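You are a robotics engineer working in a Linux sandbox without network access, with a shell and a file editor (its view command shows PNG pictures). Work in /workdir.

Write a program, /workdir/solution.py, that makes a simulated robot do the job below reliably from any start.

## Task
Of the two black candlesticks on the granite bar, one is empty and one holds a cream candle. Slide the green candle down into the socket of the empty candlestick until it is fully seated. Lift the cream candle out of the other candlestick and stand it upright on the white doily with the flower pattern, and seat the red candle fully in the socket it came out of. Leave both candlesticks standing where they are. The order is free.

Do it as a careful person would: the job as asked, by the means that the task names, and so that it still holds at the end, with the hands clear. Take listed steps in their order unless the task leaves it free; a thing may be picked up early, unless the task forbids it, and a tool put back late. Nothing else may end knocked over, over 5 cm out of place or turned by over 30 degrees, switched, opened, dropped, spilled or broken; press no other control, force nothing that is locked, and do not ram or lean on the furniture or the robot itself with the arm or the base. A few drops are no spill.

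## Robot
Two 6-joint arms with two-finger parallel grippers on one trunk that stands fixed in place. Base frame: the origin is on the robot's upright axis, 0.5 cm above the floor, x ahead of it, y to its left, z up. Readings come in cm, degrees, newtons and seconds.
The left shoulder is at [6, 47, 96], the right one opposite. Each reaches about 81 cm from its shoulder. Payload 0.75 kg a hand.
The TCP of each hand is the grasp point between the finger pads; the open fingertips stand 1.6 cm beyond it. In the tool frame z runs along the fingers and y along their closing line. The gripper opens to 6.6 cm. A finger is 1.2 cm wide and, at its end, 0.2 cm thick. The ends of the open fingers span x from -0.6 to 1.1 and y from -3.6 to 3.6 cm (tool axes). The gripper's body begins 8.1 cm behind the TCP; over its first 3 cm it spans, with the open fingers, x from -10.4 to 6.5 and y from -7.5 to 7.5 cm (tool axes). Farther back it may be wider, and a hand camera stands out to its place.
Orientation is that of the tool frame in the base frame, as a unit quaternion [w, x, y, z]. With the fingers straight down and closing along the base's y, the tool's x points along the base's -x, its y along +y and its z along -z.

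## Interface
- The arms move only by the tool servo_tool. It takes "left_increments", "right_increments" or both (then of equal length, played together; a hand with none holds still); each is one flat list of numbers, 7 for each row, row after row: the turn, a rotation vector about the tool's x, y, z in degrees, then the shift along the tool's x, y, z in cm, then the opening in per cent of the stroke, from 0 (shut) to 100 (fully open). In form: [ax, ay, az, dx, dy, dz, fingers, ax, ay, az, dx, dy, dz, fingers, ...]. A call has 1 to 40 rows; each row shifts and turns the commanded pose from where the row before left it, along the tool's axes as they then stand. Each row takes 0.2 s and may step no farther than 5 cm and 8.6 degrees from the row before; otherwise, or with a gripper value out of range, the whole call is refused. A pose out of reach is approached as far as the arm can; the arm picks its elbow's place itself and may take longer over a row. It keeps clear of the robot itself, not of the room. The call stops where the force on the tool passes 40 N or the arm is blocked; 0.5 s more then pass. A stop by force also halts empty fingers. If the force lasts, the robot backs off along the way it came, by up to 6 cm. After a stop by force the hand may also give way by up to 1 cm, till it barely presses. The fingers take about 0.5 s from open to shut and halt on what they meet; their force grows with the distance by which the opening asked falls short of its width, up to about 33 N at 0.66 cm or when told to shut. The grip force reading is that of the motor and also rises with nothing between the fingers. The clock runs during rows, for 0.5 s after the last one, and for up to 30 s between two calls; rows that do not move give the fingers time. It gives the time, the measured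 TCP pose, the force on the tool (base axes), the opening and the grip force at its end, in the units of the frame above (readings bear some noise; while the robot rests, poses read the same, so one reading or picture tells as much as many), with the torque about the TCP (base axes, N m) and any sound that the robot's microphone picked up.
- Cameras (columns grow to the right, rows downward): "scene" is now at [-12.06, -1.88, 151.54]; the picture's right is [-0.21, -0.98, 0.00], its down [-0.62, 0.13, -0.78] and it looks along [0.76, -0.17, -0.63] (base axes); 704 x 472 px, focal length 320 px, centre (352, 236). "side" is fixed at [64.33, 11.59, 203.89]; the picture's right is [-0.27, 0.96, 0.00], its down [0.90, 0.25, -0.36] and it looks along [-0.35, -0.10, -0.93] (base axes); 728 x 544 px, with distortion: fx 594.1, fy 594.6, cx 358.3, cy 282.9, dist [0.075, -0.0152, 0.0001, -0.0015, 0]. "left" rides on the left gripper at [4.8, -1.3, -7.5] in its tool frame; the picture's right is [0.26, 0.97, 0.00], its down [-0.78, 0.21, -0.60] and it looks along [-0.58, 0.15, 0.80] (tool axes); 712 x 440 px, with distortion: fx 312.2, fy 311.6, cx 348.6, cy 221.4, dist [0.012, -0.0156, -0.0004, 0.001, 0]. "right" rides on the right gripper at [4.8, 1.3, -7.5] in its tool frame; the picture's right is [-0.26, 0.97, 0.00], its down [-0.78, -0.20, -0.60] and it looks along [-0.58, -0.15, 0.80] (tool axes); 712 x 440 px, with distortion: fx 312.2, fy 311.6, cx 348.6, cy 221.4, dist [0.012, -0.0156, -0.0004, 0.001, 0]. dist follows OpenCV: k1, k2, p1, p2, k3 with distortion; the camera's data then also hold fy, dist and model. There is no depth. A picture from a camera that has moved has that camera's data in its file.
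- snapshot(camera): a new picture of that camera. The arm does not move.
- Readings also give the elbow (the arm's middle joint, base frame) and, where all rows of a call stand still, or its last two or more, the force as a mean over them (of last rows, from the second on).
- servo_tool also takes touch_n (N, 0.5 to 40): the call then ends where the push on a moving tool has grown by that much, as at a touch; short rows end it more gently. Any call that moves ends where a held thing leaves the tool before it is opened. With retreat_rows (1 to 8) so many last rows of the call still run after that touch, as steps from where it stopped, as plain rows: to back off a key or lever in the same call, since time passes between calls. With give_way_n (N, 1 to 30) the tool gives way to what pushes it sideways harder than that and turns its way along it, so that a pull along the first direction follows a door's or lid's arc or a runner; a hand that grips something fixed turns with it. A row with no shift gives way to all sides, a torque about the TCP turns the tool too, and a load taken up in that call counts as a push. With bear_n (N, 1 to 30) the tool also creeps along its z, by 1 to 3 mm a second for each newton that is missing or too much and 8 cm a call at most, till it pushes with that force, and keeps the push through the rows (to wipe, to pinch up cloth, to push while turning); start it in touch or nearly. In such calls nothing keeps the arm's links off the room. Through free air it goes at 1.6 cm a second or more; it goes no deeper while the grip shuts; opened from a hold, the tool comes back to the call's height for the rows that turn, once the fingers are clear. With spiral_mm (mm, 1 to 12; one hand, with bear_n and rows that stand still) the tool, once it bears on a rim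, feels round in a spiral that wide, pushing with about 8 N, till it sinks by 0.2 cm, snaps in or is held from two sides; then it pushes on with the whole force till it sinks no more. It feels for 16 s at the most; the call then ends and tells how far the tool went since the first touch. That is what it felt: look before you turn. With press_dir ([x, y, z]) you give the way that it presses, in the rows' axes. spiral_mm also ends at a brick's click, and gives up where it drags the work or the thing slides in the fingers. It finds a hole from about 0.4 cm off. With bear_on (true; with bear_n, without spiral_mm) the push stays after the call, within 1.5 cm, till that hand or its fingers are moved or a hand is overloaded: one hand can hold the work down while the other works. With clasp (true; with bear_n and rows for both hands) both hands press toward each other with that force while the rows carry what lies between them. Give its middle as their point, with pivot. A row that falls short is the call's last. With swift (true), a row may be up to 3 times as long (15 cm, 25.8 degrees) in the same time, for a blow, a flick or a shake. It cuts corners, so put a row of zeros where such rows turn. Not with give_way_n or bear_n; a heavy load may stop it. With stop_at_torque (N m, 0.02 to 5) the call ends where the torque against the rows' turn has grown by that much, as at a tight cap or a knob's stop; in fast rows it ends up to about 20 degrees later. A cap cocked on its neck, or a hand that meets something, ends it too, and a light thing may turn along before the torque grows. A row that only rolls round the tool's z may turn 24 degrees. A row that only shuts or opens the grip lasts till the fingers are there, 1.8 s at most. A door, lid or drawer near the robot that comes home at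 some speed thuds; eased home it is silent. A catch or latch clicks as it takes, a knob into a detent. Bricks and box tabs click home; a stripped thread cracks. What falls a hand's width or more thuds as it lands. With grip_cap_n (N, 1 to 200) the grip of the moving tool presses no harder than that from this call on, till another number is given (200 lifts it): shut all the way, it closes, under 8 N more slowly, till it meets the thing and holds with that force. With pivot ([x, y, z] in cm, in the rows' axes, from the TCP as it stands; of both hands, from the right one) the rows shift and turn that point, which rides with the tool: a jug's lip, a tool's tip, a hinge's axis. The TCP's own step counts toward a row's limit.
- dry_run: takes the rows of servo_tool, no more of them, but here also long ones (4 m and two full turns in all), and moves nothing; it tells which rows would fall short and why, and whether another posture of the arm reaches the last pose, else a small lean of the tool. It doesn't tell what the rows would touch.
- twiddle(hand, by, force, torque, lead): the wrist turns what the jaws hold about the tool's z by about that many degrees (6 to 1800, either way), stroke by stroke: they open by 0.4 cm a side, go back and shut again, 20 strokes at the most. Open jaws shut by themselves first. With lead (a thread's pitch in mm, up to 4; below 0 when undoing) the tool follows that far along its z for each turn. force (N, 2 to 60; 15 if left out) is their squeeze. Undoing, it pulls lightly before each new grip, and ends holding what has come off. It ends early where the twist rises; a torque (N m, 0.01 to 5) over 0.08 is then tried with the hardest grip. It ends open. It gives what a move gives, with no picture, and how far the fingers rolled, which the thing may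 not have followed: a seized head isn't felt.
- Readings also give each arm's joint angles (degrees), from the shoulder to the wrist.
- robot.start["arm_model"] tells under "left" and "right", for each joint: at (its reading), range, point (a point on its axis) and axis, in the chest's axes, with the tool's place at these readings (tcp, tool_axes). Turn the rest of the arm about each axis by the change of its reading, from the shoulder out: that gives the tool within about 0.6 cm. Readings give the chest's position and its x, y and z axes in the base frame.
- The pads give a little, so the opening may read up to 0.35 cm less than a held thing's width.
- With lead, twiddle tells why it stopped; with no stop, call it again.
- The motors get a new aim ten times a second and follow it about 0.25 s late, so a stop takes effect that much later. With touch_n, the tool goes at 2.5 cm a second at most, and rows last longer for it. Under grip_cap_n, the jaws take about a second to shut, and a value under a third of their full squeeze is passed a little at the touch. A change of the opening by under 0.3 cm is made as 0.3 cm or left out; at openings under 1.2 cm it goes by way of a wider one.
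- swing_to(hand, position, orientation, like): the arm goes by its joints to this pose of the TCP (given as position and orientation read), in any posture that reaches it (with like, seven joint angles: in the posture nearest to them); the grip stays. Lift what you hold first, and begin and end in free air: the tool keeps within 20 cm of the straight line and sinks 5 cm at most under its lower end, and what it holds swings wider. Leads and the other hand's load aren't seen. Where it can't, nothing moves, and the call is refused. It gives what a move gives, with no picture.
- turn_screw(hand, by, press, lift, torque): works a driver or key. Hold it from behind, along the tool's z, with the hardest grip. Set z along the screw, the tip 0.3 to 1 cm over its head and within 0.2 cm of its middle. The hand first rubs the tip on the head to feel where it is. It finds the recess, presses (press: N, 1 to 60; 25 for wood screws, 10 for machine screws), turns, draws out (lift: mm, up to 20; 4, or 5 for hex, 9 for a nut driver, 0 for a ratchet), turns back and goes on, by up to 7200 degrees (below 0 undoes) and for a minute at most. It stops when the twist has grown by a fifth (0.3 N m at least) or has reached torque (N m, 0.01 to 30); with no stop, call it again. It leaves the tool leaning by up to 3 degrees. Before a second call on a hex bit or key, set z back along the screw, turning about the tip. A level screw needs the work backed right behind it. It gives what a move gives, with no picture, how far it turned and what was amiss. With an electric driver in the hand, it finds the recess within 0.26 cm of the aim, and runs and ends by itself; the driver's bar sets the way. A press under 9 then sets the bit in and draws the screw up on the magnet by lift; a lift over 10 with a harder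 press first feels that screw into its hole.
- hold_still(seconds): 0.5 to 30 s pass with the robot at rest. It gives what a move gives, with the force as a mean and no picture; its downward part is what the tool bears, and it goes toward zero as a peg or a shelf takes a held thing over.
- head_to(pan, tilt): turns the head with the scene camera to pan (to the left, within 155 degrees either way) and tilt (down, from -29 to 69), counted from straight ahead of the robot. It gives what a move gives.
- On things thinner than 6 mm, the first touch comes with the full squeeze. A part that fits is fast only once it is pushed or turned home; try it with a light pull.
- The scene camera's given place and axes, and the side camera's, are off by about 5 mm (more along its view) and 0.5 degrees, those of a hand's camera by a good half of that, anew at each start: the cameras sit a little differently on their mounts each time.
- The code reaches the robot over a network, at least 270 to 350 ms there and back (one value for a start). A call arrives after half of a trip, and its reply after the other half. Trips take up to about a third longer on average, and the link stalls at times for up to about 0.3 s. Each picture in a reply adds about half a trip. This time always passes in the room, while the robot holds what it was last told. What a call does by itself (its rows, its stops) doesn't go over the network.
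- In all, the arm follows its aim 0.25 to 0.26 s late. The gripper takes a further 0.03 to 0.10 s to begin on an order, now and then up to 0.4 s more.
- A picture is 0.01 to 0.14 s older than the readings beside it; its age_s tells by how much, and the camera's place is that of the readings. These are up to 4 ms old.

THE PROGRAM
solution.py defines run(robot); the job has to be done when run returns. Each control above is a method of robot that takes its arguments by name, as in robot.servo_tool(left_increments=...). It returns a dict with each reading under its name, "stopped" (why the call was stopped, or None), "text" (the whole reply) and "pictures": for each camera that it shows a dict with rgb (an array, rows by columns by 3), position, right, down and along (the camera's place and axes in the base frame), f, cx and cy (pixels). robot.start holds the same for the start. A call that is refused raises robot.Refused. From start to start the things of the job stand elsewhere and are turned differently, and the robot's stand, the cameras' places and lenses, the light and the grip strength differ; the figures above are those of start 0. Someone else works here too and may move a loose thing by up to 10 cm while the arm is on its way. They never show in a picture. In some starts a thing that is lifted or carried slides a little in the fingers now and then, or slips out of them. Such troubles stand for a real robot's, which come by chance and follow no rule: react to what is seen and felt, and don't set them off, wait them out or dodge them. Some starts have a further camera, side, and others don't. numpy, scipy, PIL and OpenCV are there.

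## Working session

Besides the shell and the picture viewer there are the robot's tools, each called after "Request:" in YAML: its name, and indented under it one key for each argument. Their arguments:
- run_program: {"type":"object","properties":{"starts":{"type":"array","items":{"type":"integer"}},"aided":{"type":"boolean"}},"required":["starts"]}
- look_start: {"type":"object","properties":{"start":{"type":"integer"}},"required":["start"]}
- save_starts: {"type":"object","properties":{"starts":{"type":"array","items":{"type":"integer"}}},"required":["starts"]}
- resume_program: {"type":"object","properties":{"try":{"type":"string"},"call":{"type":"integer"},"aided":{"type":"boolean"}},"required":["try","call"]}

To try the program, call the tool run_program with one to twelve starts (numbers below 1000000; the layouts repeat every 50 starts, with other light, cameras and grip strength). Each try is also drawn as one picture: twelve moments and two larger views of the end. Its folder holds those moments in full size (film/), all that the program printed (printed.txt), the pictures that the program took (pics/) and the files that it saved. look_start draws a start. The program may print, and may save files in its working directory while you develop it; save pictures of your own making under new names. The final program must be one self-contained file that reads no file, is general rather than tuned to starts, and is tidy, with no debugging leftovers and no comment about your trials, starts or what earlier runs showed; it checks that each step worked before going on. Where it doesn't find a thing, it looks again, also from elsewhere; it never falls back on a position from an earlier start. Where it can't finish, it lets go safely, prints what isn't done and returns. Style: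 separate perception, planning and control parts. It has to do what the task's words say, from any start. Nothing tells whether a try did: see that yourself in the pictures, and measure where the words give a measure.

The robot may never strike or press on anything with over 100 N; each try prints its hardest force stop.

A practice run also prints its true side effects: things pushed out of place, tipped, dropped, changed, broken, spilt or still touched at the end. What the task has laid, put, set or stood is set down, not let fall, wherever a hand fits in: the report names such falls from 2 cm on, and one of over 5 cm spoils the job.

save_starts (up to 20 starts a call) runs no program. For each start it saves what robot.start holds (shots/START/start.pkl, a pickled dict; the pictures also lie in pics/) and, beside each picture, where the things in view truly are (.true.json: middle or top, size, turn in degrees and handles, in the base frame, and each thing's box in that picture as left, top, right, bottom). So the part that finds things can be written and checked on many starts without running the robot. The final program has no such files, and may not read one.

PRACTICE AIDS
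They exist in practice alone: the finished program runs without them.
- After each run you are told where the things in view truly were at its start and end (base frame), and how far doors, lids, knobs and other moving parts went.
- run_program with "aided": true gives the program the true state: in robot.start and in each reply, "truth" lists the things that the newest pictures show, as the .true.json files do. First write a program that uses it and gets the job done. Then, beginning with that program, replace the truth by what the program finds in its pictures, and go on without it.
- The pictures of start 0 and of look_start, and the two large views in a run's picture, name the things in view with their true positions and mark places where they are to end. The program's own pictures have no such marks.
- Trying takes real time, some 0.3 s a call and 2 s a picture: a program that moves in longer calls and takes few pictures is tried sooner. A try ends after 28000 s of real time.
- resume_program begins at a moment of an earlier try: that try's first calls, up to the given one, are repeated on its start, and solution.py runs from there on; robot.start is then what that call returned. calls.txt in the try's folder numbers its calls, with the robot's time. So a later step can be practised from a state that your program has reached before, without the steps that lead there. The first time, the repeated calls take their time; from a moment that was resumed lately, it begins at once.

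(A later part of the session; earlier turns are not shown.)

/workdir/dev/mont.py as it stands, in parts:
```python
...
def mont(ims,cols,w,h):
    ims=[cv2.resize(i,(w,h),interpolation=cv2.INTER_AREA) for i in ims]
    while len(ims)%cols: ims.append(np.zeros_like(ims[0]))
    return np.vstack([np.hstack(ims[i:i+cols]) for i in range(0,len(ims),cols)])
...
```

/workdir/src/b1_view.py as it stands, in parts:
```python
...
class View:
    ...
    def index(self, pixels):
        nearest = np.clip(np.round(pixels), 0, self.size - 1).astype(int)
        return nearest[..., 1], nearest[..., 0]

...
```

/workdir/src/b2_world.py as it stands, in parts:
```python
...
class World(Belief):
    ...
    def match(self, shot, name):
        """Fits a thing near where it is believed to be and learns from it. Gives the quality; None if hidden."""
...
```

Request:
run_program:
  starts: [0,17,29,15]
  aided: true

```text
start 0: the program ran to its end; ended at 284 s after 153 calls; force stops 0; side effects: none; picture: runs/012_start0/film.png
truly, at the start (base frame, cm): votive candle middle [38.5, 12.2, 89.2], turned -164.0 degrees; candlestick socket top [52.7, 11.6, 111.6], turned 58.0 degrees; votive candle middle [36.3, -10.7, 114.4], turned 125.0 degrees; lace doily middle [68.4, -14.0, 86.5], its own corners [[43.9, -14.4, 86.5], [75.2, -36.2, 86.6], [91.9, -13.9, 86.5], [60.6, 7.9, 86.5]], 100% lying open; votive candle middle [54.0, -16.5, 89.3], turned -39.0 degrees; candlestick socket top [36.3, -10.7, 111.6], turned 125.0 degrees; round magnet middle [60.7, -69.7, 121.7], turned -129.0 degrees; souvenir magnet middle [65.2, -64.4, 117.3], turned -129.0 degrees; candlestick middle [36.3, -10.7, 99.8], turned 125.0 degrees; village magnet middle [65.8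, -63.6, 126.8], turned -129.0 degrees; round magnet middle [60.6, -69.7, 132.4], turned -129.0 degrees; flower magnet middle [55.8, -76.1, 131.3], turned -129.0 degrees; village magnet middle [70.9, -57.4, 122.0], turned -129.0 degrees; round magnet middle [47.8, -85.7, 117.8], turned -129.0 degrees; village magnet middle [65.2, -64.4, 133.9], turned -129.0 degrees; round magnet middle [47.2, -86.4, 123.8], turned -129.0 degrees
truly, at the end (base frame, cm): votive candle middle [52.8, 11.7, 114.4], turned -173.0 degrees; candlestick socket top [52.7, 11.6, 111.6], turned 58.0 degrees; votive candle middle [70.6, -18.6, 89.3], turned 103.0 degrees; lace doily middle [68.4, -14.0, 86.5], its own corners [[43.9, -14.4, 86.5], [75.2, -36.2, 86.6], [91.9, -13.9, 86.5], [60.6, 7.9, 86.5]], 100% lying open; votive candle middle [36.3, -10.9, 114.4], turned -34.0 degrees; candlestick socket top [36.3, -10.7, 111.6], turned 125.0 degrees; candlestick middle [36.3, -10.7, 99.8], turned 125.0 degrees
[18] Setback: stopped in row 5 (right hand): the held thing left the tool; the commanded pose is now the measured one
[35] Setback: stopped in row 4 (right hand): the held thing left the tool; the commanded pose is now the measured one
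[104] Setback: the green candle catches on the socket's rim
[153] Done: the green and red candles are seated and the cream one stands on the doily.
[153] end t=282 cpu=33

start 17: the program ran to its end; ended at 194 s after 102 calls; force stops 0; side effects: none; picture: runs/012_start17/film.png
truly, at the start (base frame, cm): votive candle middle [43.3, 4.2, 89.7], turned -114.0 degrees; candlestick socket top [54.7, -3.2, 112.1], turned -51.0 degrees; votive candle middle [43.5, -8.9, 114.9], turned -137.0 degrees; lace doily middle [66.2, -25.5, 87.0], its own corners [[42.2, -20.7, 87.0], [68.1, -48.7, 87.1], [89.2, -30.5, 87.0], [63.2, -2.5, 87.0]], 100% lying open; votive candle middle [51.6, -24.9, 89.7], turned -51.0 degrees; candlestick socket top [43.5, -8.9, 112.1], turned -137.0 degrees; village magnet middle [53.0, -73.5, 127.3], turned -141.0 degrees; village magnet middle [59.3, -68.4, 122.5], turned -141.0 degrees; flower magnet middle [40.6, -83.4, 117.0], turned -141.0 degrees; flower magnet middle [40.8, -83.3, 122.8], turned -141.0 degrees; village magnet middle [58.1, -69.2, 131.7], turned -141.0 degrees; round magnet middle [46.7, -78.4, 132.8], turned -141.0 degrees; village magnet middle [52.3, -74.1, 134.4], turned -141.0 degrees; flower magnet middle [40.6, -83.5, 131.8], turned -141.0 degrees; round magnet middle [34.8, -87.8, 123.3], turned -141.0 degrees; village magnet middle [59.8, -67.8, 138.3], turned -141.0 degrees
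truly, at the end (base frame, cm): votive candle middle [54.7, -3.4, 114.9], turned -41.0 degrees; candlestick socket top [54.7, -3.2, 112.1], turned -51.0 degrees; votive candle middle [65.4, -26.0, 89.7], turned -125.0 degrees; lace doily middle [66.2, -25.5, 87.0], its own corners [[42.2, -20.7, 87.0], [68.1, -48.7, 87.1], [89.2, -30.5, 87.0], [63.2, -2.5, 87.0]], 100% lying open; votive candle middle [43.5, -9.0, 114.9], turned -51.0 degrees; candlestick socket top [43.5, -8.9, 112.1], turned -137.0 degrees; candlestick middle [43.5, -8.9, 100.2], turned -137.0 degrees; village magnet middle [53.0, -73.5, 127.3], turned -141.0 degrees; village magnet middle [58.1, -69.2, 131.7], turned -141.0 degrees; village magnet middle [59.3, -68.4, 122.5], turned -141.0 degrees
[96] Setback: no safe way to handle the green candle
[96] Setback: no safe way to handle the green candle
[96] Setback: no safe way to handle the green candle
[96] Setback: no safe way to handle the green candle
[96] Setback: no safe way to handle the green candle
[96] Setback: no safe way to handle the green candle
[96] Setback: no safe way to handle the green candle
[96] Setback: no safe way to handle the green candle
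[99] Setback: no safe way to handle the green candle
[99] Setback: no safe way to handle the green candle
[99] Setback: no safe way to handle the green candle
[99] Setback: no safe way to handle the green candle
[99] Setback: no safe way to handle the green candle
[99] Setback: no safe way to handle the green candle
[99] Setback: no safe way to handle the green candle
[99] Setback: no safe way to handle the green candle
[102] Not done: the green candle isn't in its place
[102] end t=181 cpu=31

start 29: the program ran to its end; ended at 251 s after 135 calls; force stops 0; side effects: none; picture: runs/012_start29/film.png
truly, at the start (base frame, cm): votive candle middle [39.8, -0.2, 89.5], turned -134.0 degrees; candlestick socket top [48.9, 10.0, 111.9], turned 148.0 degrees; votive candle middle [33.8, -6.4, 114.7], turned -134.0 degrees; lace doily middle [63.2, -17.2, 86.8], its own corners [[38.8, -15.9, 86.8], [68.5, -39.9, 86.9], [86.7, -18.8, 86.8], [57.0, 5.1, 86.8]], 100% lying open; votive candle middle [48.7, -18.7, 89.6], turned -43.0 degrees; candlestick socket top [33.8, -6.4, 111.9], turned -134.0 degrees; souvenir magnet middle [56.4, -67.3, 117.5], turned -133.0 degrees; flower magnet middle [46.3, -78.2, 116.8], turned -133.0 degrees; village magnet middle [57.1, -66.6, 127.1], turned -133.0 degrees; village magnet middle [62.6, -60.7, 122.3], turned -133.0 degrees; village magnet middle [56.5, -67.3, 134.2], turned -133.0 degrees; village magnet middle [61.6, -61.6, 131.5], turned -133.0 degrees; village magnet middle [63.0, -60.0, 138.1], turned -133.0 degrees; candlestick middle [33.8, -6.4, 100.1], turned -134.0 degrees; freezer door middle [48.5, -80.3, 138.5], turned to 0.0 degrees (shut 0.0, open 110.0)
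truly, at the end (base frame, cm): votive candle middle [48.9, 10.2, 114.7], turned -105.0 degrees; candlestick socket top [48.9, 10.0, 111.9], turned 148.0 degrees; votive candle middle [63.6, -18.2, 89.6], turned -147.0 degrees; lace doily middle [63.2, -17.2, 86.8], its own corners [[38.8, -15.9, 86.8], [68.5, -39.9, 86.9], [86.7, -18.8, 86.8], [57.0, 5.1, 86.8]], 100% lying open; votive candle middle [33.6, -6.4, 114.7], turned -44.0 degrees; candlestick socket top [33.8, -6.4, 111.9], turned -134.0 degrees; village magnet middle [57.1, -66.6, 127.1], turned -133.0 degrees; candlestick middle [33.8, -6.4, 100.1], turned -134.0 degrees; village magnet middle [61.6, -61.6, 131.5], turned -133.0 degrees; village magnet middle [56.5, -67.3, 134.2], turned -133.0 degrees; village magnet middle [62.6, -60.7, 122.3], turned -133.0 degrees; souvenir magnet middle [56.4, -67.3, 117.5], turned -133.0 degrees; village magnet middle [63.0, -60.0, 138.1], turned -133.0 degrees
truly, parts that move: freezer door turns from 0 (shut) to 110 (open) degrees: 0 at the start, 0 to 0 on the way, 0 at the end
[47] Setback: stopped in row 5 (left hand): the held thing left the tool; the commanded pose is now the measured one
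[79] Setback: the green candle catches on the socket's rim
[135] Done: the green and red candles are seated and the cream one stands on the doily.
[135] end t=249 cpu=34

start 15: the program ran to its end; ended at 629 s after 327 calls; force stops 0; side effects: none; picture: runs/012_start15/film.png
truly, at the start (base frame, cm): votive candle middle [36.9, 4.1, 89.5], turned -51.0 degrees; candlestick socket top [56.9, -2.9, 111.9], turned -111.0 degrees; votive candle middle [37.5, -6.8, 114.7], turned -174.0 degrees; lace doily middle [53.1, -33.4, 86.8], its own corners [[35.8, -16.1, 86.8], [41.8, -53.8, 86.9], [69.5, -50.3, 86.8], [63.5, -12.6, 86.8]], 100% lying open; votive candle middle [41.3, -24.8, 89.6], turned -85.0 degrees; candlestick socket top [37.5, -6.8, 111.9], turned -174.0 degrees; village magnet middle [23.6, -65.3, 122.3], turned -175.0 degrees; souvenir magnet middle [14.5, -66.1, 117.5], turned -175.0 degrees; water bottle middle [46.8, -58.4, 103.9], turned -125.0 degrees; village magnet middle [22.2, -65.3, 131.5], turned -175.0 degrees; lid middle [39.9, -71.1, 116.1], turned -85.0 degrees; village magnet middle [15.5, -66.0, 127.1], turned -175.0 degrees; village magnet middle [24.3, -65.1, 138.1], turned -175.0 degrees; round magnet middle [7.6, -66.5, 122.0], turned -175.0 degrees; village magnet middle [14.5, -66.1, 134.2], turned -175.0 degrees; water bottle middle [39.9, -71.1, 101.7], turned -85.0 degrees
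truly, at the end (base frame, cm): votive candle middle [56.8, -3.0, 114.7], turned -6.0 degrees; candlestick socket top [56.9, -2.8, 111.9], turned -111.0 degrees; votive candle middle [53.2, -33.4, 89.6], turned 167.0 degrees; lace doily middle [53.1, -33.4, 86.8], its own corners [[35.8, -16.1, 86.8], [41.8, -53.8, 86.9], [69.5, -50.3, 86.8], [63.5, -12.6, 86.8]], 100% lying open; votive candle middle [37.7, -6.7, 114.7], turned -37.0 degrees; candlestick socket top [37.5, -6.8, 111.9], turned -174.0 degrees; village magnet middle [23.6, -65.3, 122.3], turned -175.0 degrees; village magnet middle [22.2, -65.3, 131.5], turned -175.0 degrees; village magnet middle [24.3, -65.1, 138.1], turned -175.0 degrees; village magnet middle [15.5, -66.0, 127.1], turned -175.0 degrees; souvenir magnet middle [14.5, -66.1, 117.5], turned -175.0 degrees; village magnet middle [14.5, -66.1, 134.2], turned -175.0 degrees; flower magnet middle [21.7, -65.4, 145.8], turned -175.0 degrees; round magnet middle [7.6, -66.5, 122.0], turned -175.0 degrees; round magnet middle [7.5, -66.5, 132.6], turned -175.0 degrees; flower magnet middle [13.9, -66.0, 144.5], turned -175.0 degrees
[37] Setback: the green candle isn't as planned for
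[59] Setback: no clear way for the right hand
[102] Setback: no clear way for the right hand
[139] Setback: no clear way for the right hand
[139] Setback: no clear way for the right hand
[177] Setback: no clear way for the right hand
[251] Setback: no clear way for the right hand
[279] Setback: no clear way for the right hand
[279] Setback: no clear way for the right hand
[280] Setback: stopped in row 9 (right hand): the held thing left the tool; the commanded pose is now the measured one
[327] Done: the green and red candles are seated and the cream one stands on the doily.
[327] end t=628 cpu=70
```

```bash
cd /workdir && cat > dev/seg.py <<'E'
import sys,re
# seg.py RUN first last [names]
a,b=int(sys.argv[2]),int(sys.argv[3]); keep=sys.argv[4].split(',') if len(sys.argv)>4 else []; n=0
for l in open('runs/%s/dev.txt'%sys.argv[1]):
    l=l.rstrip(); m=re.match(r'(?:LOOK \d+ call|   move|   trim) (\d+)',l)
    if m: n=int(m[1])
    if a<=n<=b:
        if l.startswith('     err'):
            if not keep: continue
            l='  err '+' '.join(x for x in re.findall(r'\w+\[[^\]]*\](?: tilt \S+)?',l) if x[:2] in keep+['TR'])+(l[l.index('[(['):] if '[([' in l else '')
        if l.startswith('     seated') and not any(k in l for k in keep): continue
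        print(re.sub(r'array|(?<=[ \[]) +','',l)[:230])
E
python3 dev/seg.py 012_start0 92 116 fi,gr; echo; python3 dev/seg.py 012_start29 68 92 se,fi,gr
```

```text
 move 92 l 1 to [53.5 11.3 117.6] off [-0.13 0.03 0.38] +-+--+ F28
 move 93 l 1 to [53.5 11.3 117.6] off [0.08 -0.15 -0.14] +++--+ F6
 trim 94 [-0.06 0.16 0.14]
 move 95 l 1 to [53.5 11.3 117.6] off [0.05 0.05 -0.35] -+-+++ F26
 move 96 l 1 to [53.5 11.2 117.6] off [0.03 0.11 0.06] -+-++- F28
 trim 97 [-0.05 -0.11 -0.05]
LOOK 29 call 98 t=184 gr/le 0.81, fi/le 0.62
 err fi[0.57 -0.33 0.26] gr[0.55 -0.33 0.23] tilt 1/0 TRUE[0.2 0.1 2.15]
 held [0.23 0.04 3.78] pitch 38.0 roll -0.6 [([0.16, 0.12, 2.12])]
 trim 99 [-0.16 -0.12 -0.12]
 trim 100 [-0.1 -0.11 -0.1 ]
LOOK 30 call 101 t=188 gr/le 0.81, fi/le 0.67, cr/le 0.37
 err fi[0.58 -0.34 0.27] gr[0.6 -0.43 0.21] tilt 1/1 TRUE[0. 0. 2.15]
 held [0.24 0.03 3.78] pitch 37.9 roll -0.6 [([-0. , -0.06, 2.09])]
 move 102 l 1 to [53.5 11.2 116.4] off [-0.27 -0.05 0.71] --+--- F28
 move 103 l 1 to [53.3 11.2 116.7] off [-0.08 0.09 0.43] --+--- F27
LOOK 31 call 104 t=192 fi/le 0.68, gr/le 0.83
 err fi[0.58 -0.34 0.27] gr[0.56 -0.34 0.15] tilt 0/0 TRUE[-0.3 0. 1.55]
 held [0.24 0.03 3.79] pitch 37.6 roll -0.6 [([-0.34, -0. , 1.43])]
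## Setback: the green candle catches on the socket's rim
PLAN green left cost 0.01 [-37. 38.] [-36. 38.] first candlestick [53.28 11.26 111.87] axes [0.01 0. 1. ] [0. 0. 1.]
 route inset 15 risk 0.69
 move 105 l 6 to [53.5 11.3 119.7] off [-0.33 0.11 0.36] +-++-- F31
LOOK 32 call 107 t=198 fi/sc 0.67, gr/le 0.80, se/sc 0.70, cr/sc 0.19
 err fi[0.58 -0.34 0.27] gr[0.54 -0.42 0.2 ] tilt 1/1 TRUE[-0.3 0.2 4.45]
 held [0.25 0.03 3.77] pitch 38.3 roll -0.6 [([-0.31, 0.09, 4.39])]
 move 108 l 1 to [53.5 11.2 118.2] off [0.11 -0.07 0. ] ++++-- F6
 move 109 l 1 to [53.5 11.2 117.6] off [-0.02 0.03 0.16] +-++-- F29
LOOK 33 call 110 t=203 fi/le 0.65, gr/le 0.78, cr/le 0.22
 err fi[0.57 -0.33 0.27] gr[0.59 -0.33 0.19] tilt 1/1 TRUE[0. 0. 2.15]
 held [0.25 0.05 3.88] pitch 38.9 roll 0.0 [([0.07, 0.01, 2.07])]
 move 111 l 1 to [53.5 11.3 116.4] off [0.08 0.04 0.04] +-++-- F28
 move 112 l 1 to [53.5 11.3 116.1] off [0.02 -0.02 0.06] +-++-- F26
 move 113 l 1 to [53.5 11.3 115.7] off [0.05 0.05 0.16] +-++-- F27
 move 114 l 1 to [53.5 11.3 115.3] off [-0.02 0.12 0.59] +-++-- F26
LOOK 34 call 115 t=210 fi/le 0.64
 err fi[0.57 -0.33 0.26] gr[0.57 -0.38 0.24] tilt 2/2 TRUE[0. 0.2 0.15]
 held [0.25 0.05 3.88] pitch 38.9 roll 0.0 [([0.07, 0.14, 0.12])]
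 grip False 6.61

LOOK 19 call 68 t=136 gr/le 0.63, se/le 0.57
 err fi[0.38 0.09 -0.12] se[0.18 0.09 -0.13] gr[0.22 0.1 -0.03] tilt 2/2
 held [0.05 -0.11 4.05] pitch 47.4 roll 0.2 []
 route inset 11 risk 1.49
 move 69 l 6 to [49.4 10. 119.8] off [-0.1 0.46 0.23] +-+--+ F34
LOOK 20 call 71 t=143 fi/sc 0.65, gr/le 0.56, gr/sc 0.47, se/sc 0.77, cr/le 0.54, cr/sc 0.53, re/sc 0.81
 err fi[0.39 0.08 -0.1 ] se[0.19 0.09 -0.12] gr[0.48 -0.12 -0.09] tilt 1/2 TRUE[-0.2 0.7 3.85]
 held [0.08 -0.13 4.37] pitch 48.2 roll 0.4 [([-0.1 , 0.47, 3.85])]
 move 72 l 1 to [49.4 10. 118.8] off [0.16 0.16 -0.11] -+++-- F11
 move 73 l 1 to [49.4 10. 118.2] off [0.05 0.03 -0.05] --++-- F34
LOOK 21 call 74 t=148 gr/le 0.51, fi/le 0.68, cr/le 0.45
 err fi[0.49 -0.03 -0.04] se[0.26 0.01 -0.07] gr[0.51 -0.14 -0.13] tilt 1/1 TRUE[0. 0.3 1.95]
 held [0.05 -0.14 4.43] pitch 49.4 roll -0.0 [([0.05, 0.15, 1.87])]
 trim 75 [-0.05 -0.15 0.13]
LOOK 22 call 76 t=150 gr/le 0.52, fi/le 0.71, cr/le 0.34
 err fi[0.49 -0.03 -0.04] se[0.26 0.01 -0.07] gr[0.55 -0.1 -0.08] tilt 2/1 TRUE[-0.1 0.1 1.95]
 held [0.05 -0.15 4.45] pitch 49.8 roll 0.0 [([0.01, -0.03, 1.91])]
 move 77 l 1 to [49.4 10. 117. ] off [-0.16 -0.02 0.67] --+--- F33
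 move 78 l 1 to [49.3 9.9 117.3] off [-0.06 0.04 0.41] --+--- F33
LOOK 23 call 79 t=154 fi/le 0.76, gr/le 0.48, cr/le 0.49
 err fi[0.5 -0.14 -0.04] se[0.26 0. -0.06] gr[0.56 -0.07 -0.08] tilt 2/2 TRUE[-0.3 0. 1.45]
 held [0.04 -0.14 4.44] pitch 49.6 roll -0.0 [([-0.18, -0.03, 1.41])]
## Setback: the green candle catches on the socket's rim
PLAN green left cost 0.65 [-42. 47.] [-42. 50.] first candlestick [49.4 9.96 111.86] axes [-0.02 0.04 1. ] [0. 0. 1.]
 route inset 12 risk 2.31
 move 80 l 6 to [49.5 9.9 120.3] off [-0.13 0.02 -0.09] ++--++ F36
LOOK 24 call 82 t=160 fi/sc 0.65, gr/le 0.49, gr/sc 0.42, se/sc 0.77, cr/le 0.49, cr/sc 0.53, re/sc 0.81
 err fi[0.5 -0.04 -0.04] se[0.27 -0. -0.06] gr[0.58 -0.13 0.11] tilt 1/1 TRUE[-0.2 0.1 3.25]
 held [0.01 -0.08 4.92] pitch 48.6 roll -0.1 [([-0.17, 0.03, 3.39])]
 move 83 l 1 to [49.4 9.9 119.4] off [0.02 -0.02 0.11] +-+--+ F37
 move 84 l 1 to [49.5 9.9 118.8] off [0.06 -0.09 0. ] +-+--+ F36
 trim 85 [-0.06 0.09 -0.01]
LOOK 25 call 86 t=165 gr/le 0.22, gr/le 0.55, fi/le 0.68, cr/le 0.46
 err fi[0.5 -0.05 -0.03] se[0.27 -0.01 -0.06] gr[-0. -0.03 -0.04] tilt 5/3 TRUE[0. 0.1 1.25]
 held [0.58 -0.56 5.57] pitch 53.4 roll 1.8 [([-0.3 , 0.04, 1.25])]
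 move 87 l 1 to [49.7 9.8 119.5] off [-0.12 -0.01 -0.18] ++--++ F36
 trim 88 [0.14 0.02 0.18]
LOOK 26 call 89 t=169 gr/le 0.57, fi/le 0.67, cr/le 0.49
 err fi[0.51 -0.06 -0.02] se[0.27 -0.02 -0.05] gr[0.38 -0.1 -0.02] tilt 4/3 TRUE[0.3 0. 1.85]
 held [0.25 -0.32 5.65] pitch 52.6 roll 1.0 [([0.32, -0.11, 1.86])]
 trim 90 [-0.32 0.11 0.14]
 trim 91 [-0.21 0. 0.23]
 move 92 l 1 to [49.5 9.8 119.5] off [0.06 0.07 -0.01] -+-++- F37
```

```bash
cd /workdir && cat > dev/desc.py <<'E'
import re,glob,sys,numpy as np,collections
G=collections.defaultdict(list)
for f in sum((glob.glob('runs/%s_*/dev.txt'%r) for r in sys.argv[1:]),[]):
    prev=None
    for l in open(f):
        m=re.match(r'   move (\d+) (\w) (\d+) to \[(.*?)\] off \[(.*?)\] (\S+)',l)
        if not m: continue
        to,off=np.array(m[4].split(),float),np.array(m[5].split(),float)
        if prev and m[3]=='1' and to[2]>110 and np.linalg.norm(to-prev[0])<2 and np.hypot(*(to-prev[0])[:2])<.3:
            G[(m[2],'sh'*(m[6][1]!=prev[1][1]),'el'*(m[6][2]!=prev[1][2]))].append([np.hypot(*off[:2]),abs(off[2])])
        prev=(to,m[6])
for k,v in sorted(G.items()): v=np.array(v); print(k,len(v),'lat',np.percentile(v[:,0],[50,90,100]).round(2),'z',np.percentile(v[:,1],[50,90]).round(2))
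E
python3 dev/desc.py 009 010 012; python3 dev/seg.py 012_start17 90 97 gr | cut -c1-330 | head -14; python3 dev/seg.py 012_start15 30 140 | grep -v "move\|trim\|held" | cut -c1-170 | grep -v "^LOOK" | head -60
```

```text
('l', '', '') 63 lat [0.07 0.14 0.21] z [0.09 0.53]
('l', '', 'el') 2 lat [0.12 0.15 0.16] z [0.2  0.32]
('l', 'sh', '') 11 lat [0.13 0.2  0.23] z [0.16 0.38]
('l', 'sh', 'el') 14 lat [0.16 0.27 0.29] z [0.13 0.32]
('r', '', '') 111 lat [0.08 0.18 0.35] z [0.09 0.45]
('r', '', 'el') 9 lat [0.09 0.18 0.2 ] z [0.32 0.48]
('r', 'sh', '') 14 lat [0.1  0.18 0.24] z [0.12 0.46]
('r', 'sh', 'el') 19 lat [0.15 0.3  0.36] z [0.26 0.54]
 move 91 r 1 to [39.4 -13.8 122.6] off [-0.23 0.01 0.21] ---++- F9
LOOK 26 call 92 t=174 fi/ri 0.61, re/ri 0.78, se/ri 0.64, gr/ri 0.27
 err gr[0.06 -0.51 0.66] tilt 2/0
 route risk 0.00
 move 93 r 6 to [27. -38. 126.] off [-0.14 0.21 0.13] ---++- F5
LOOK 27 call 96 t=181 se/ri 0.77, se/sc 0.63, fi/ri 0.66, fi/sc 0.66, re/ri 0.46, re/sc 0.58, gr/ri 0.41, gr/sc 0.09, cr/ri 0.64, cr/sc 0.42
 err gr[-1.1 -1.38 0.57] tilt 3/0
 seated green [-0.95 -1.44 0.57]
PLAN green right cost 24.36 [30. 38.] [6. 38.] bar [42. 6. 87.03] axes [0. 0. 1.] [0. 0. 1.]
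## Setback: no safe way to handle the green candle
PLAN green right cost 24.36 [30. 38.] [6. 38.] bar [42. 6. 87.03] axes [0. 0. 1.] [0. 0. 1.]
## Setback: no safe way to handle the green candle
PLAN green right cost 24.36 [30. 38.] [6. 38.] bar [42. 6. 87.03] axes [0. 0. 1.] [0. 0. 1.]
## Setback: no safe way to handle the green candle
PLAN green right cost 1.91 [-6. 26.] [42. 26.] first candlestick [56.67 -2.5 112.41] axes [0. 0. 1.] [0. 0. 1.]
 route risk 0.08
 route risk 0.06
## Setback: the green candle isn't as planned for
PLAN green right cost 2.01 [-0. 26.] [42. 26.] first candlestick [56.61 -2.57 112.4 ] axes [0. 0. 1.] [0. 0. 1.]
 route risk 0.06
 grip True 5.15
 route inset -41 risk 2.27
 route inset -29 risk 0.82
 route inset -20 risk 24.12
## Setback: no clear way for the right hand
PLAN green right cost 2.70 [41. 26.] [-0. 30.] bar [78. -30. 87.24] axes [-0.07 -0.03 1. ] [0. 0. 1.]
 route inset -12 risk 0.61
 grip False 6.6
PLAN green right cost 1.38 [30. 26.] [42. 26.] first candlestick [56.6 -2.54 112.38] axes [0. 0. 1.] [0. 0. 1.]
 route risk 0.26
 grip True 5.21
 route inset -14 risk 3.28
 route inset -29 risk 0.81
 route inset -21 risk 27.94
## Setback: no clear way for the right hand
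PLAN green right cost 2.59 [41. 26.] [-6. 34.] bar [78. -36. 87.23] axes [-0.08 -0.07 0.99] [0. 0. 1.]
 route inset -12 risk 0.17
 grip False 6.6
PLAN green right cost 1.49 [-12. 26.] [42. 26.] first candlestick [56.59 -2.56 112.37] axes [0. 0. 1.] [0. 0. 1.]
 route risk 0.48
 grip True 5.12
 route inset -14 risk 10.80
 route inset -28 risk 0.75
 route inset -17 risk 15.54
## Setback: no clear way for the right hand
PLAN green right cost 0.98 [41. 26.] [42. 26.] first candlestick [56.59 -2.55 112.48] axes [-0.01 -0.02 1. ] [0. 0. 1.]
 route inset -17 risk 15.54
## Setback: no clear way for the right hand
PLAN green right cost 0.60 [41. 26.] [30. 26.] bar [78. -30. 87.33] axes [-0.01 -0.02 1. ] [0. 0. 1.]
 route inset -12 risk 0.32
```

```bash
cd /workdir && python3 dev/seg.py 012_start15 52 59 fi,gr | cut -c1-170; python3 dev/seg.py 012_start17 44 64 se,fi,gr | cut -c1-170
```

```text
LOOK 15 call 52 t=100 gr/ri 0.62, fi/sc 0.69, se/sc 0.54, re/sc 0.77, cr/sc 0.46
 err fi[-0.31 0.37 0.5 ] gr[-0.21 0.19 0.29] tilt 3/4 TRUE[-0.7 -0.1 4.15]
 held [0.63 -0.01 3.93] pitch 28.0 roll -0.3 [([-0.5 , -0.2 , 3.94])]
 move 53 r 1 to [57.1 -2.1 118.9] off [-0.08 0.06 0. ] -+-++- F35
 move 54 r 1 to [57.1 -2.1 118.3] off [-0.05 -0.07 0.48] --++-- F39
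 move 55 r 1 to [57.1 -2.1 118.3] off [0. -0.05 0.22] --++-- F39
LOOK 16 call 56 t=106 gr/ri 0.69
 err fi[-0.31 0.37 0.5 ] gr[-0.18 0.26 0.37] tilt 1/1 TRUE[-0.2 0. 2.35]
 held [0.74 -0.01 3.92] pitch 29.1 roll -0.2 [([-0.02, -0.07, 2.22])]
 route inset -29 risk 0.82
 move 57 r 6 to [53.9 -17.3 116.5] off [-0.19 -0.54 -0.6 ] ++-+-- F16
LOOK 17 call 59 t=116 fi/ri 0.54, fi/sc 0.66, gr/ri 0.59, se/sc 0.54, re/sc 0.78, cr/sc 0.46
 err fi[-0.3 0.36 0.48] gr[-0.15 0.32 0.4 ] tilt 4/6
 held [0.96 -0.05 4.05] pitch 30.1 roll -1.6 []
 route inset -20 risk 24.12
## Setback: no clear way for the right hand
PLAN green right cost 2.70 [41. 26.] [-0. 30.] bar [78. -30. 87.24] axes [-0.07 -0.03 1. ] [0. 0. 1.]
 route inset -12 risk 0.61
 move 44 r 1 to [43.4 4. 91.8] off [0.01 0.04 -0.28] ---++- F10
 move 45 r 1 to [43.4 4. 93.1] off [0.02 -0.04 -0.2 ] ---++- F9
 move 46 r 1 to [43.4 4. 95.1] off [0.07 -0.11 -0.12] ---++- F11
LOOK 13 call 47 t=90 fi/ri 0.73, gr/ri 0.59, se/ri 0.61, cr/ri 0.62
 err fi[-0.28 -0.3 0.16] se[-0.22 -0.3 0.15] gr[-0.2 -0.34 0.18] tilt 0/0
 held [0.23 0.01 3.87] pitch 26.4 roll -0.7 []
 route inset 9 risk 2.40
 move 48 r 6 to [54.5 -3.3 120.1] off [-0.35 0.13 0.23] -+-++- F34
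LOOK 14 call 50 t=98 gr/ri 0.65, fi/sc 0.67, se/sc 0.58, re/sc 0.73, cr/sc 0.39
 err fi[-0.28 -0.3 0.15] se[-0.22 -0.3 0.15] gr[-0.12 -0.38 0.02] tilt 1/1 TRUE[-0.5 0.2 4.35]
 held [0.22 0.02 3.89] pitch 26.0 roll -0.4 [([-0.36, 0.1 , 4.22])]
 move 51 r 1 to [54.5 -3.3 118.7] off [-0.15 -0.03 0.27] --++-- F39
 move 52 r 1 to [54.5 -3.3 118.1] off [0.03 -0.05 0.11] --++-- F37
LOOK 15 call 53 t=104 gr/ri 0.65, fi/ri 0.50
 err fi[-0.25 -0.29 0.13] se[-0.2 -0.3 0.13] gr[-0.2 -0.26 0.12] tilt 0/1 TRUE[-0.1 0. 2.25]
 held [0.2 0.03 3.91] pitch 26.0 roll -0.4 [([-0.03, 0.04, 2.24])]
 move 54 r 1 to [54.5 -3.3 116.8] off [0.06 -0.08 0.01] --++-- F35
 move 55 r 1 to [54.5 -3.4 116.5] off [-0.02 -0.04 0.07] --++-- F35
 move 56 r 1 to [54.5 -3.4 116.1] off [-0.01 -0.08 0.19] --++-- F34
 move 57 r 1 to [54.5 -3.4 115.7] off [-0.02 -0.07 0.52] --++-- F34
LOOK 16 call 58 t=112 fi/ri 0.45, gr/ri 0.70
 err fi[-0.25 -0.28 0.15] se[-0.2 -0.29 0.15] gr[-0.18 -0.27 0.14] tilt 1/1 TRUE[-0.1 -0.2 0.05]
 held [0.21 0. 3.91] pitch 25.9 roll -0.5 [([0. , -0.17, 0.04])]
 grip False 6.61
 move 60 r 1 to [51.1 -11. 120. ] off [-0.16 -0.07 0.55] --+++- F24
LOOK 17 call 61 t=118 gr/ri 0.73, fi/ri 0.50
 err fi[-0.25 -0.28 0.15] se[-0.2 -0.28 0.15] gr[-0.27 -0.27 0.13] tilt 1/0
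 seated green [-0. -0.16 0.03]
PLAN red right cost 0.03 [48. 50.] [48. 50.] second candlestick [43.3 -9.18 112.25] axes [0. 0. 1.] [0. 0. 1.]
 route risk 0.14
 move 62 r 15 to [48.7 -27. 107.9] off [0.01 -0.14 -0.01] +-+--+ F17
LOOK 18 call 64 t=124 fi/ri 0.78, fi/sc 0.69, se/ri 0.63, se/sc 0.60, cr/ri 0.60, cr/sc 0.40, gr/ri 0.55, gr/sc 0.71, re/sc 0.73
 err fi[-0.25 -0.26 0.15] se[-0.2 -0.26 0.14] gr[-0.26 -0.23 0.12] tilt 1/0
 seated green [0.01 -0.14 0.03]
 route risk 0.14
```

```bash
cd /workdir && python3 dev/seg.py 012_start17 65 96 gr | grep -A1 LOOK | cut -c1-130; python3 - <<'E'
import sys; sys.path.insert(0,'dev'); import cv2; from mont import mont
fs=['012_start15/o016_ri','012_start15/o015_sc','012_start17/o015_ri','012_start17/o023_ri','012_start17/o024_ri','012_start17/o025_ri']
cv2.imwrite('dev/m.png',mont([cv2.imread('runs/%s.jpg'%f) for f in fs],3,480,300))
E
```

```text
LOOK 19 call 66 t=129 re/ri 0.82, se/ri 0.54, cr/ri 0.59, fi/ri 0.56
 err gr[-0.3 -0.2 0.11] tilt 1/0
--
LOOK 20 call 68 t=132 re/ri 0.84, se/ri 0.62
 err gr[-0.31 -0.2 0.09] tilt 1/0
--
LOOK 21 call 72 t=138 re/ri 0.76
 err gr[-0.32 -0.21 0.07] tilt 1/0
--
LOOK 22 call 77 t=146 re/ri 0.71, se/ri 0.58, cr/ri 0.56
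 err gr[-0.33 -0.21 0.07] tilt 1/0
--
LOOK 23 call 80 t=154 fi/sc 0.65, se/ri 0.53, se/sc 0.61, re/ri 0.70, gr/sc 0.66, cr/sc 0.40
 err gr[-0.32 -0.21 0.06] tilt 1/0 TRUE[-0.3 0.4 3.75]
--
LOOK 24 call 84 t=160 re/ri 0.69, se/ri 0.56
 err gr[-0.32 -0.21 0.05] tilt 1/0 TRUE[0. 0.1 1.95]
--
LOOK 25 call 89 t=168 se/ri 0.54, re/ri 0.79, gr/ri 0.00, gr/ri 0.42
 err gr[0.06 -0.51 0.66] tilt 2/0 TRUE[0. -0.2 0.05]
--
LOOK 26 call 92 t=174 fi/ri 0.61, re/ri 0.78, se/ri 0.64, gr/ri 0.27
 err gr[0.06 -0.51 0.66] tilt 2/0
--
LOOK 27 call 96 t=181 se/ri 0.77, se/sc 0.63, fi/ri 0.66, fi/sc 0.66, re/ri 0.46, re/sc 0.58, gr/ri 0.41, gr/sc 0.09, cr/ri 0.64, 
 err gr[-1.1 -1.38 0.57] tilt 3/0
```

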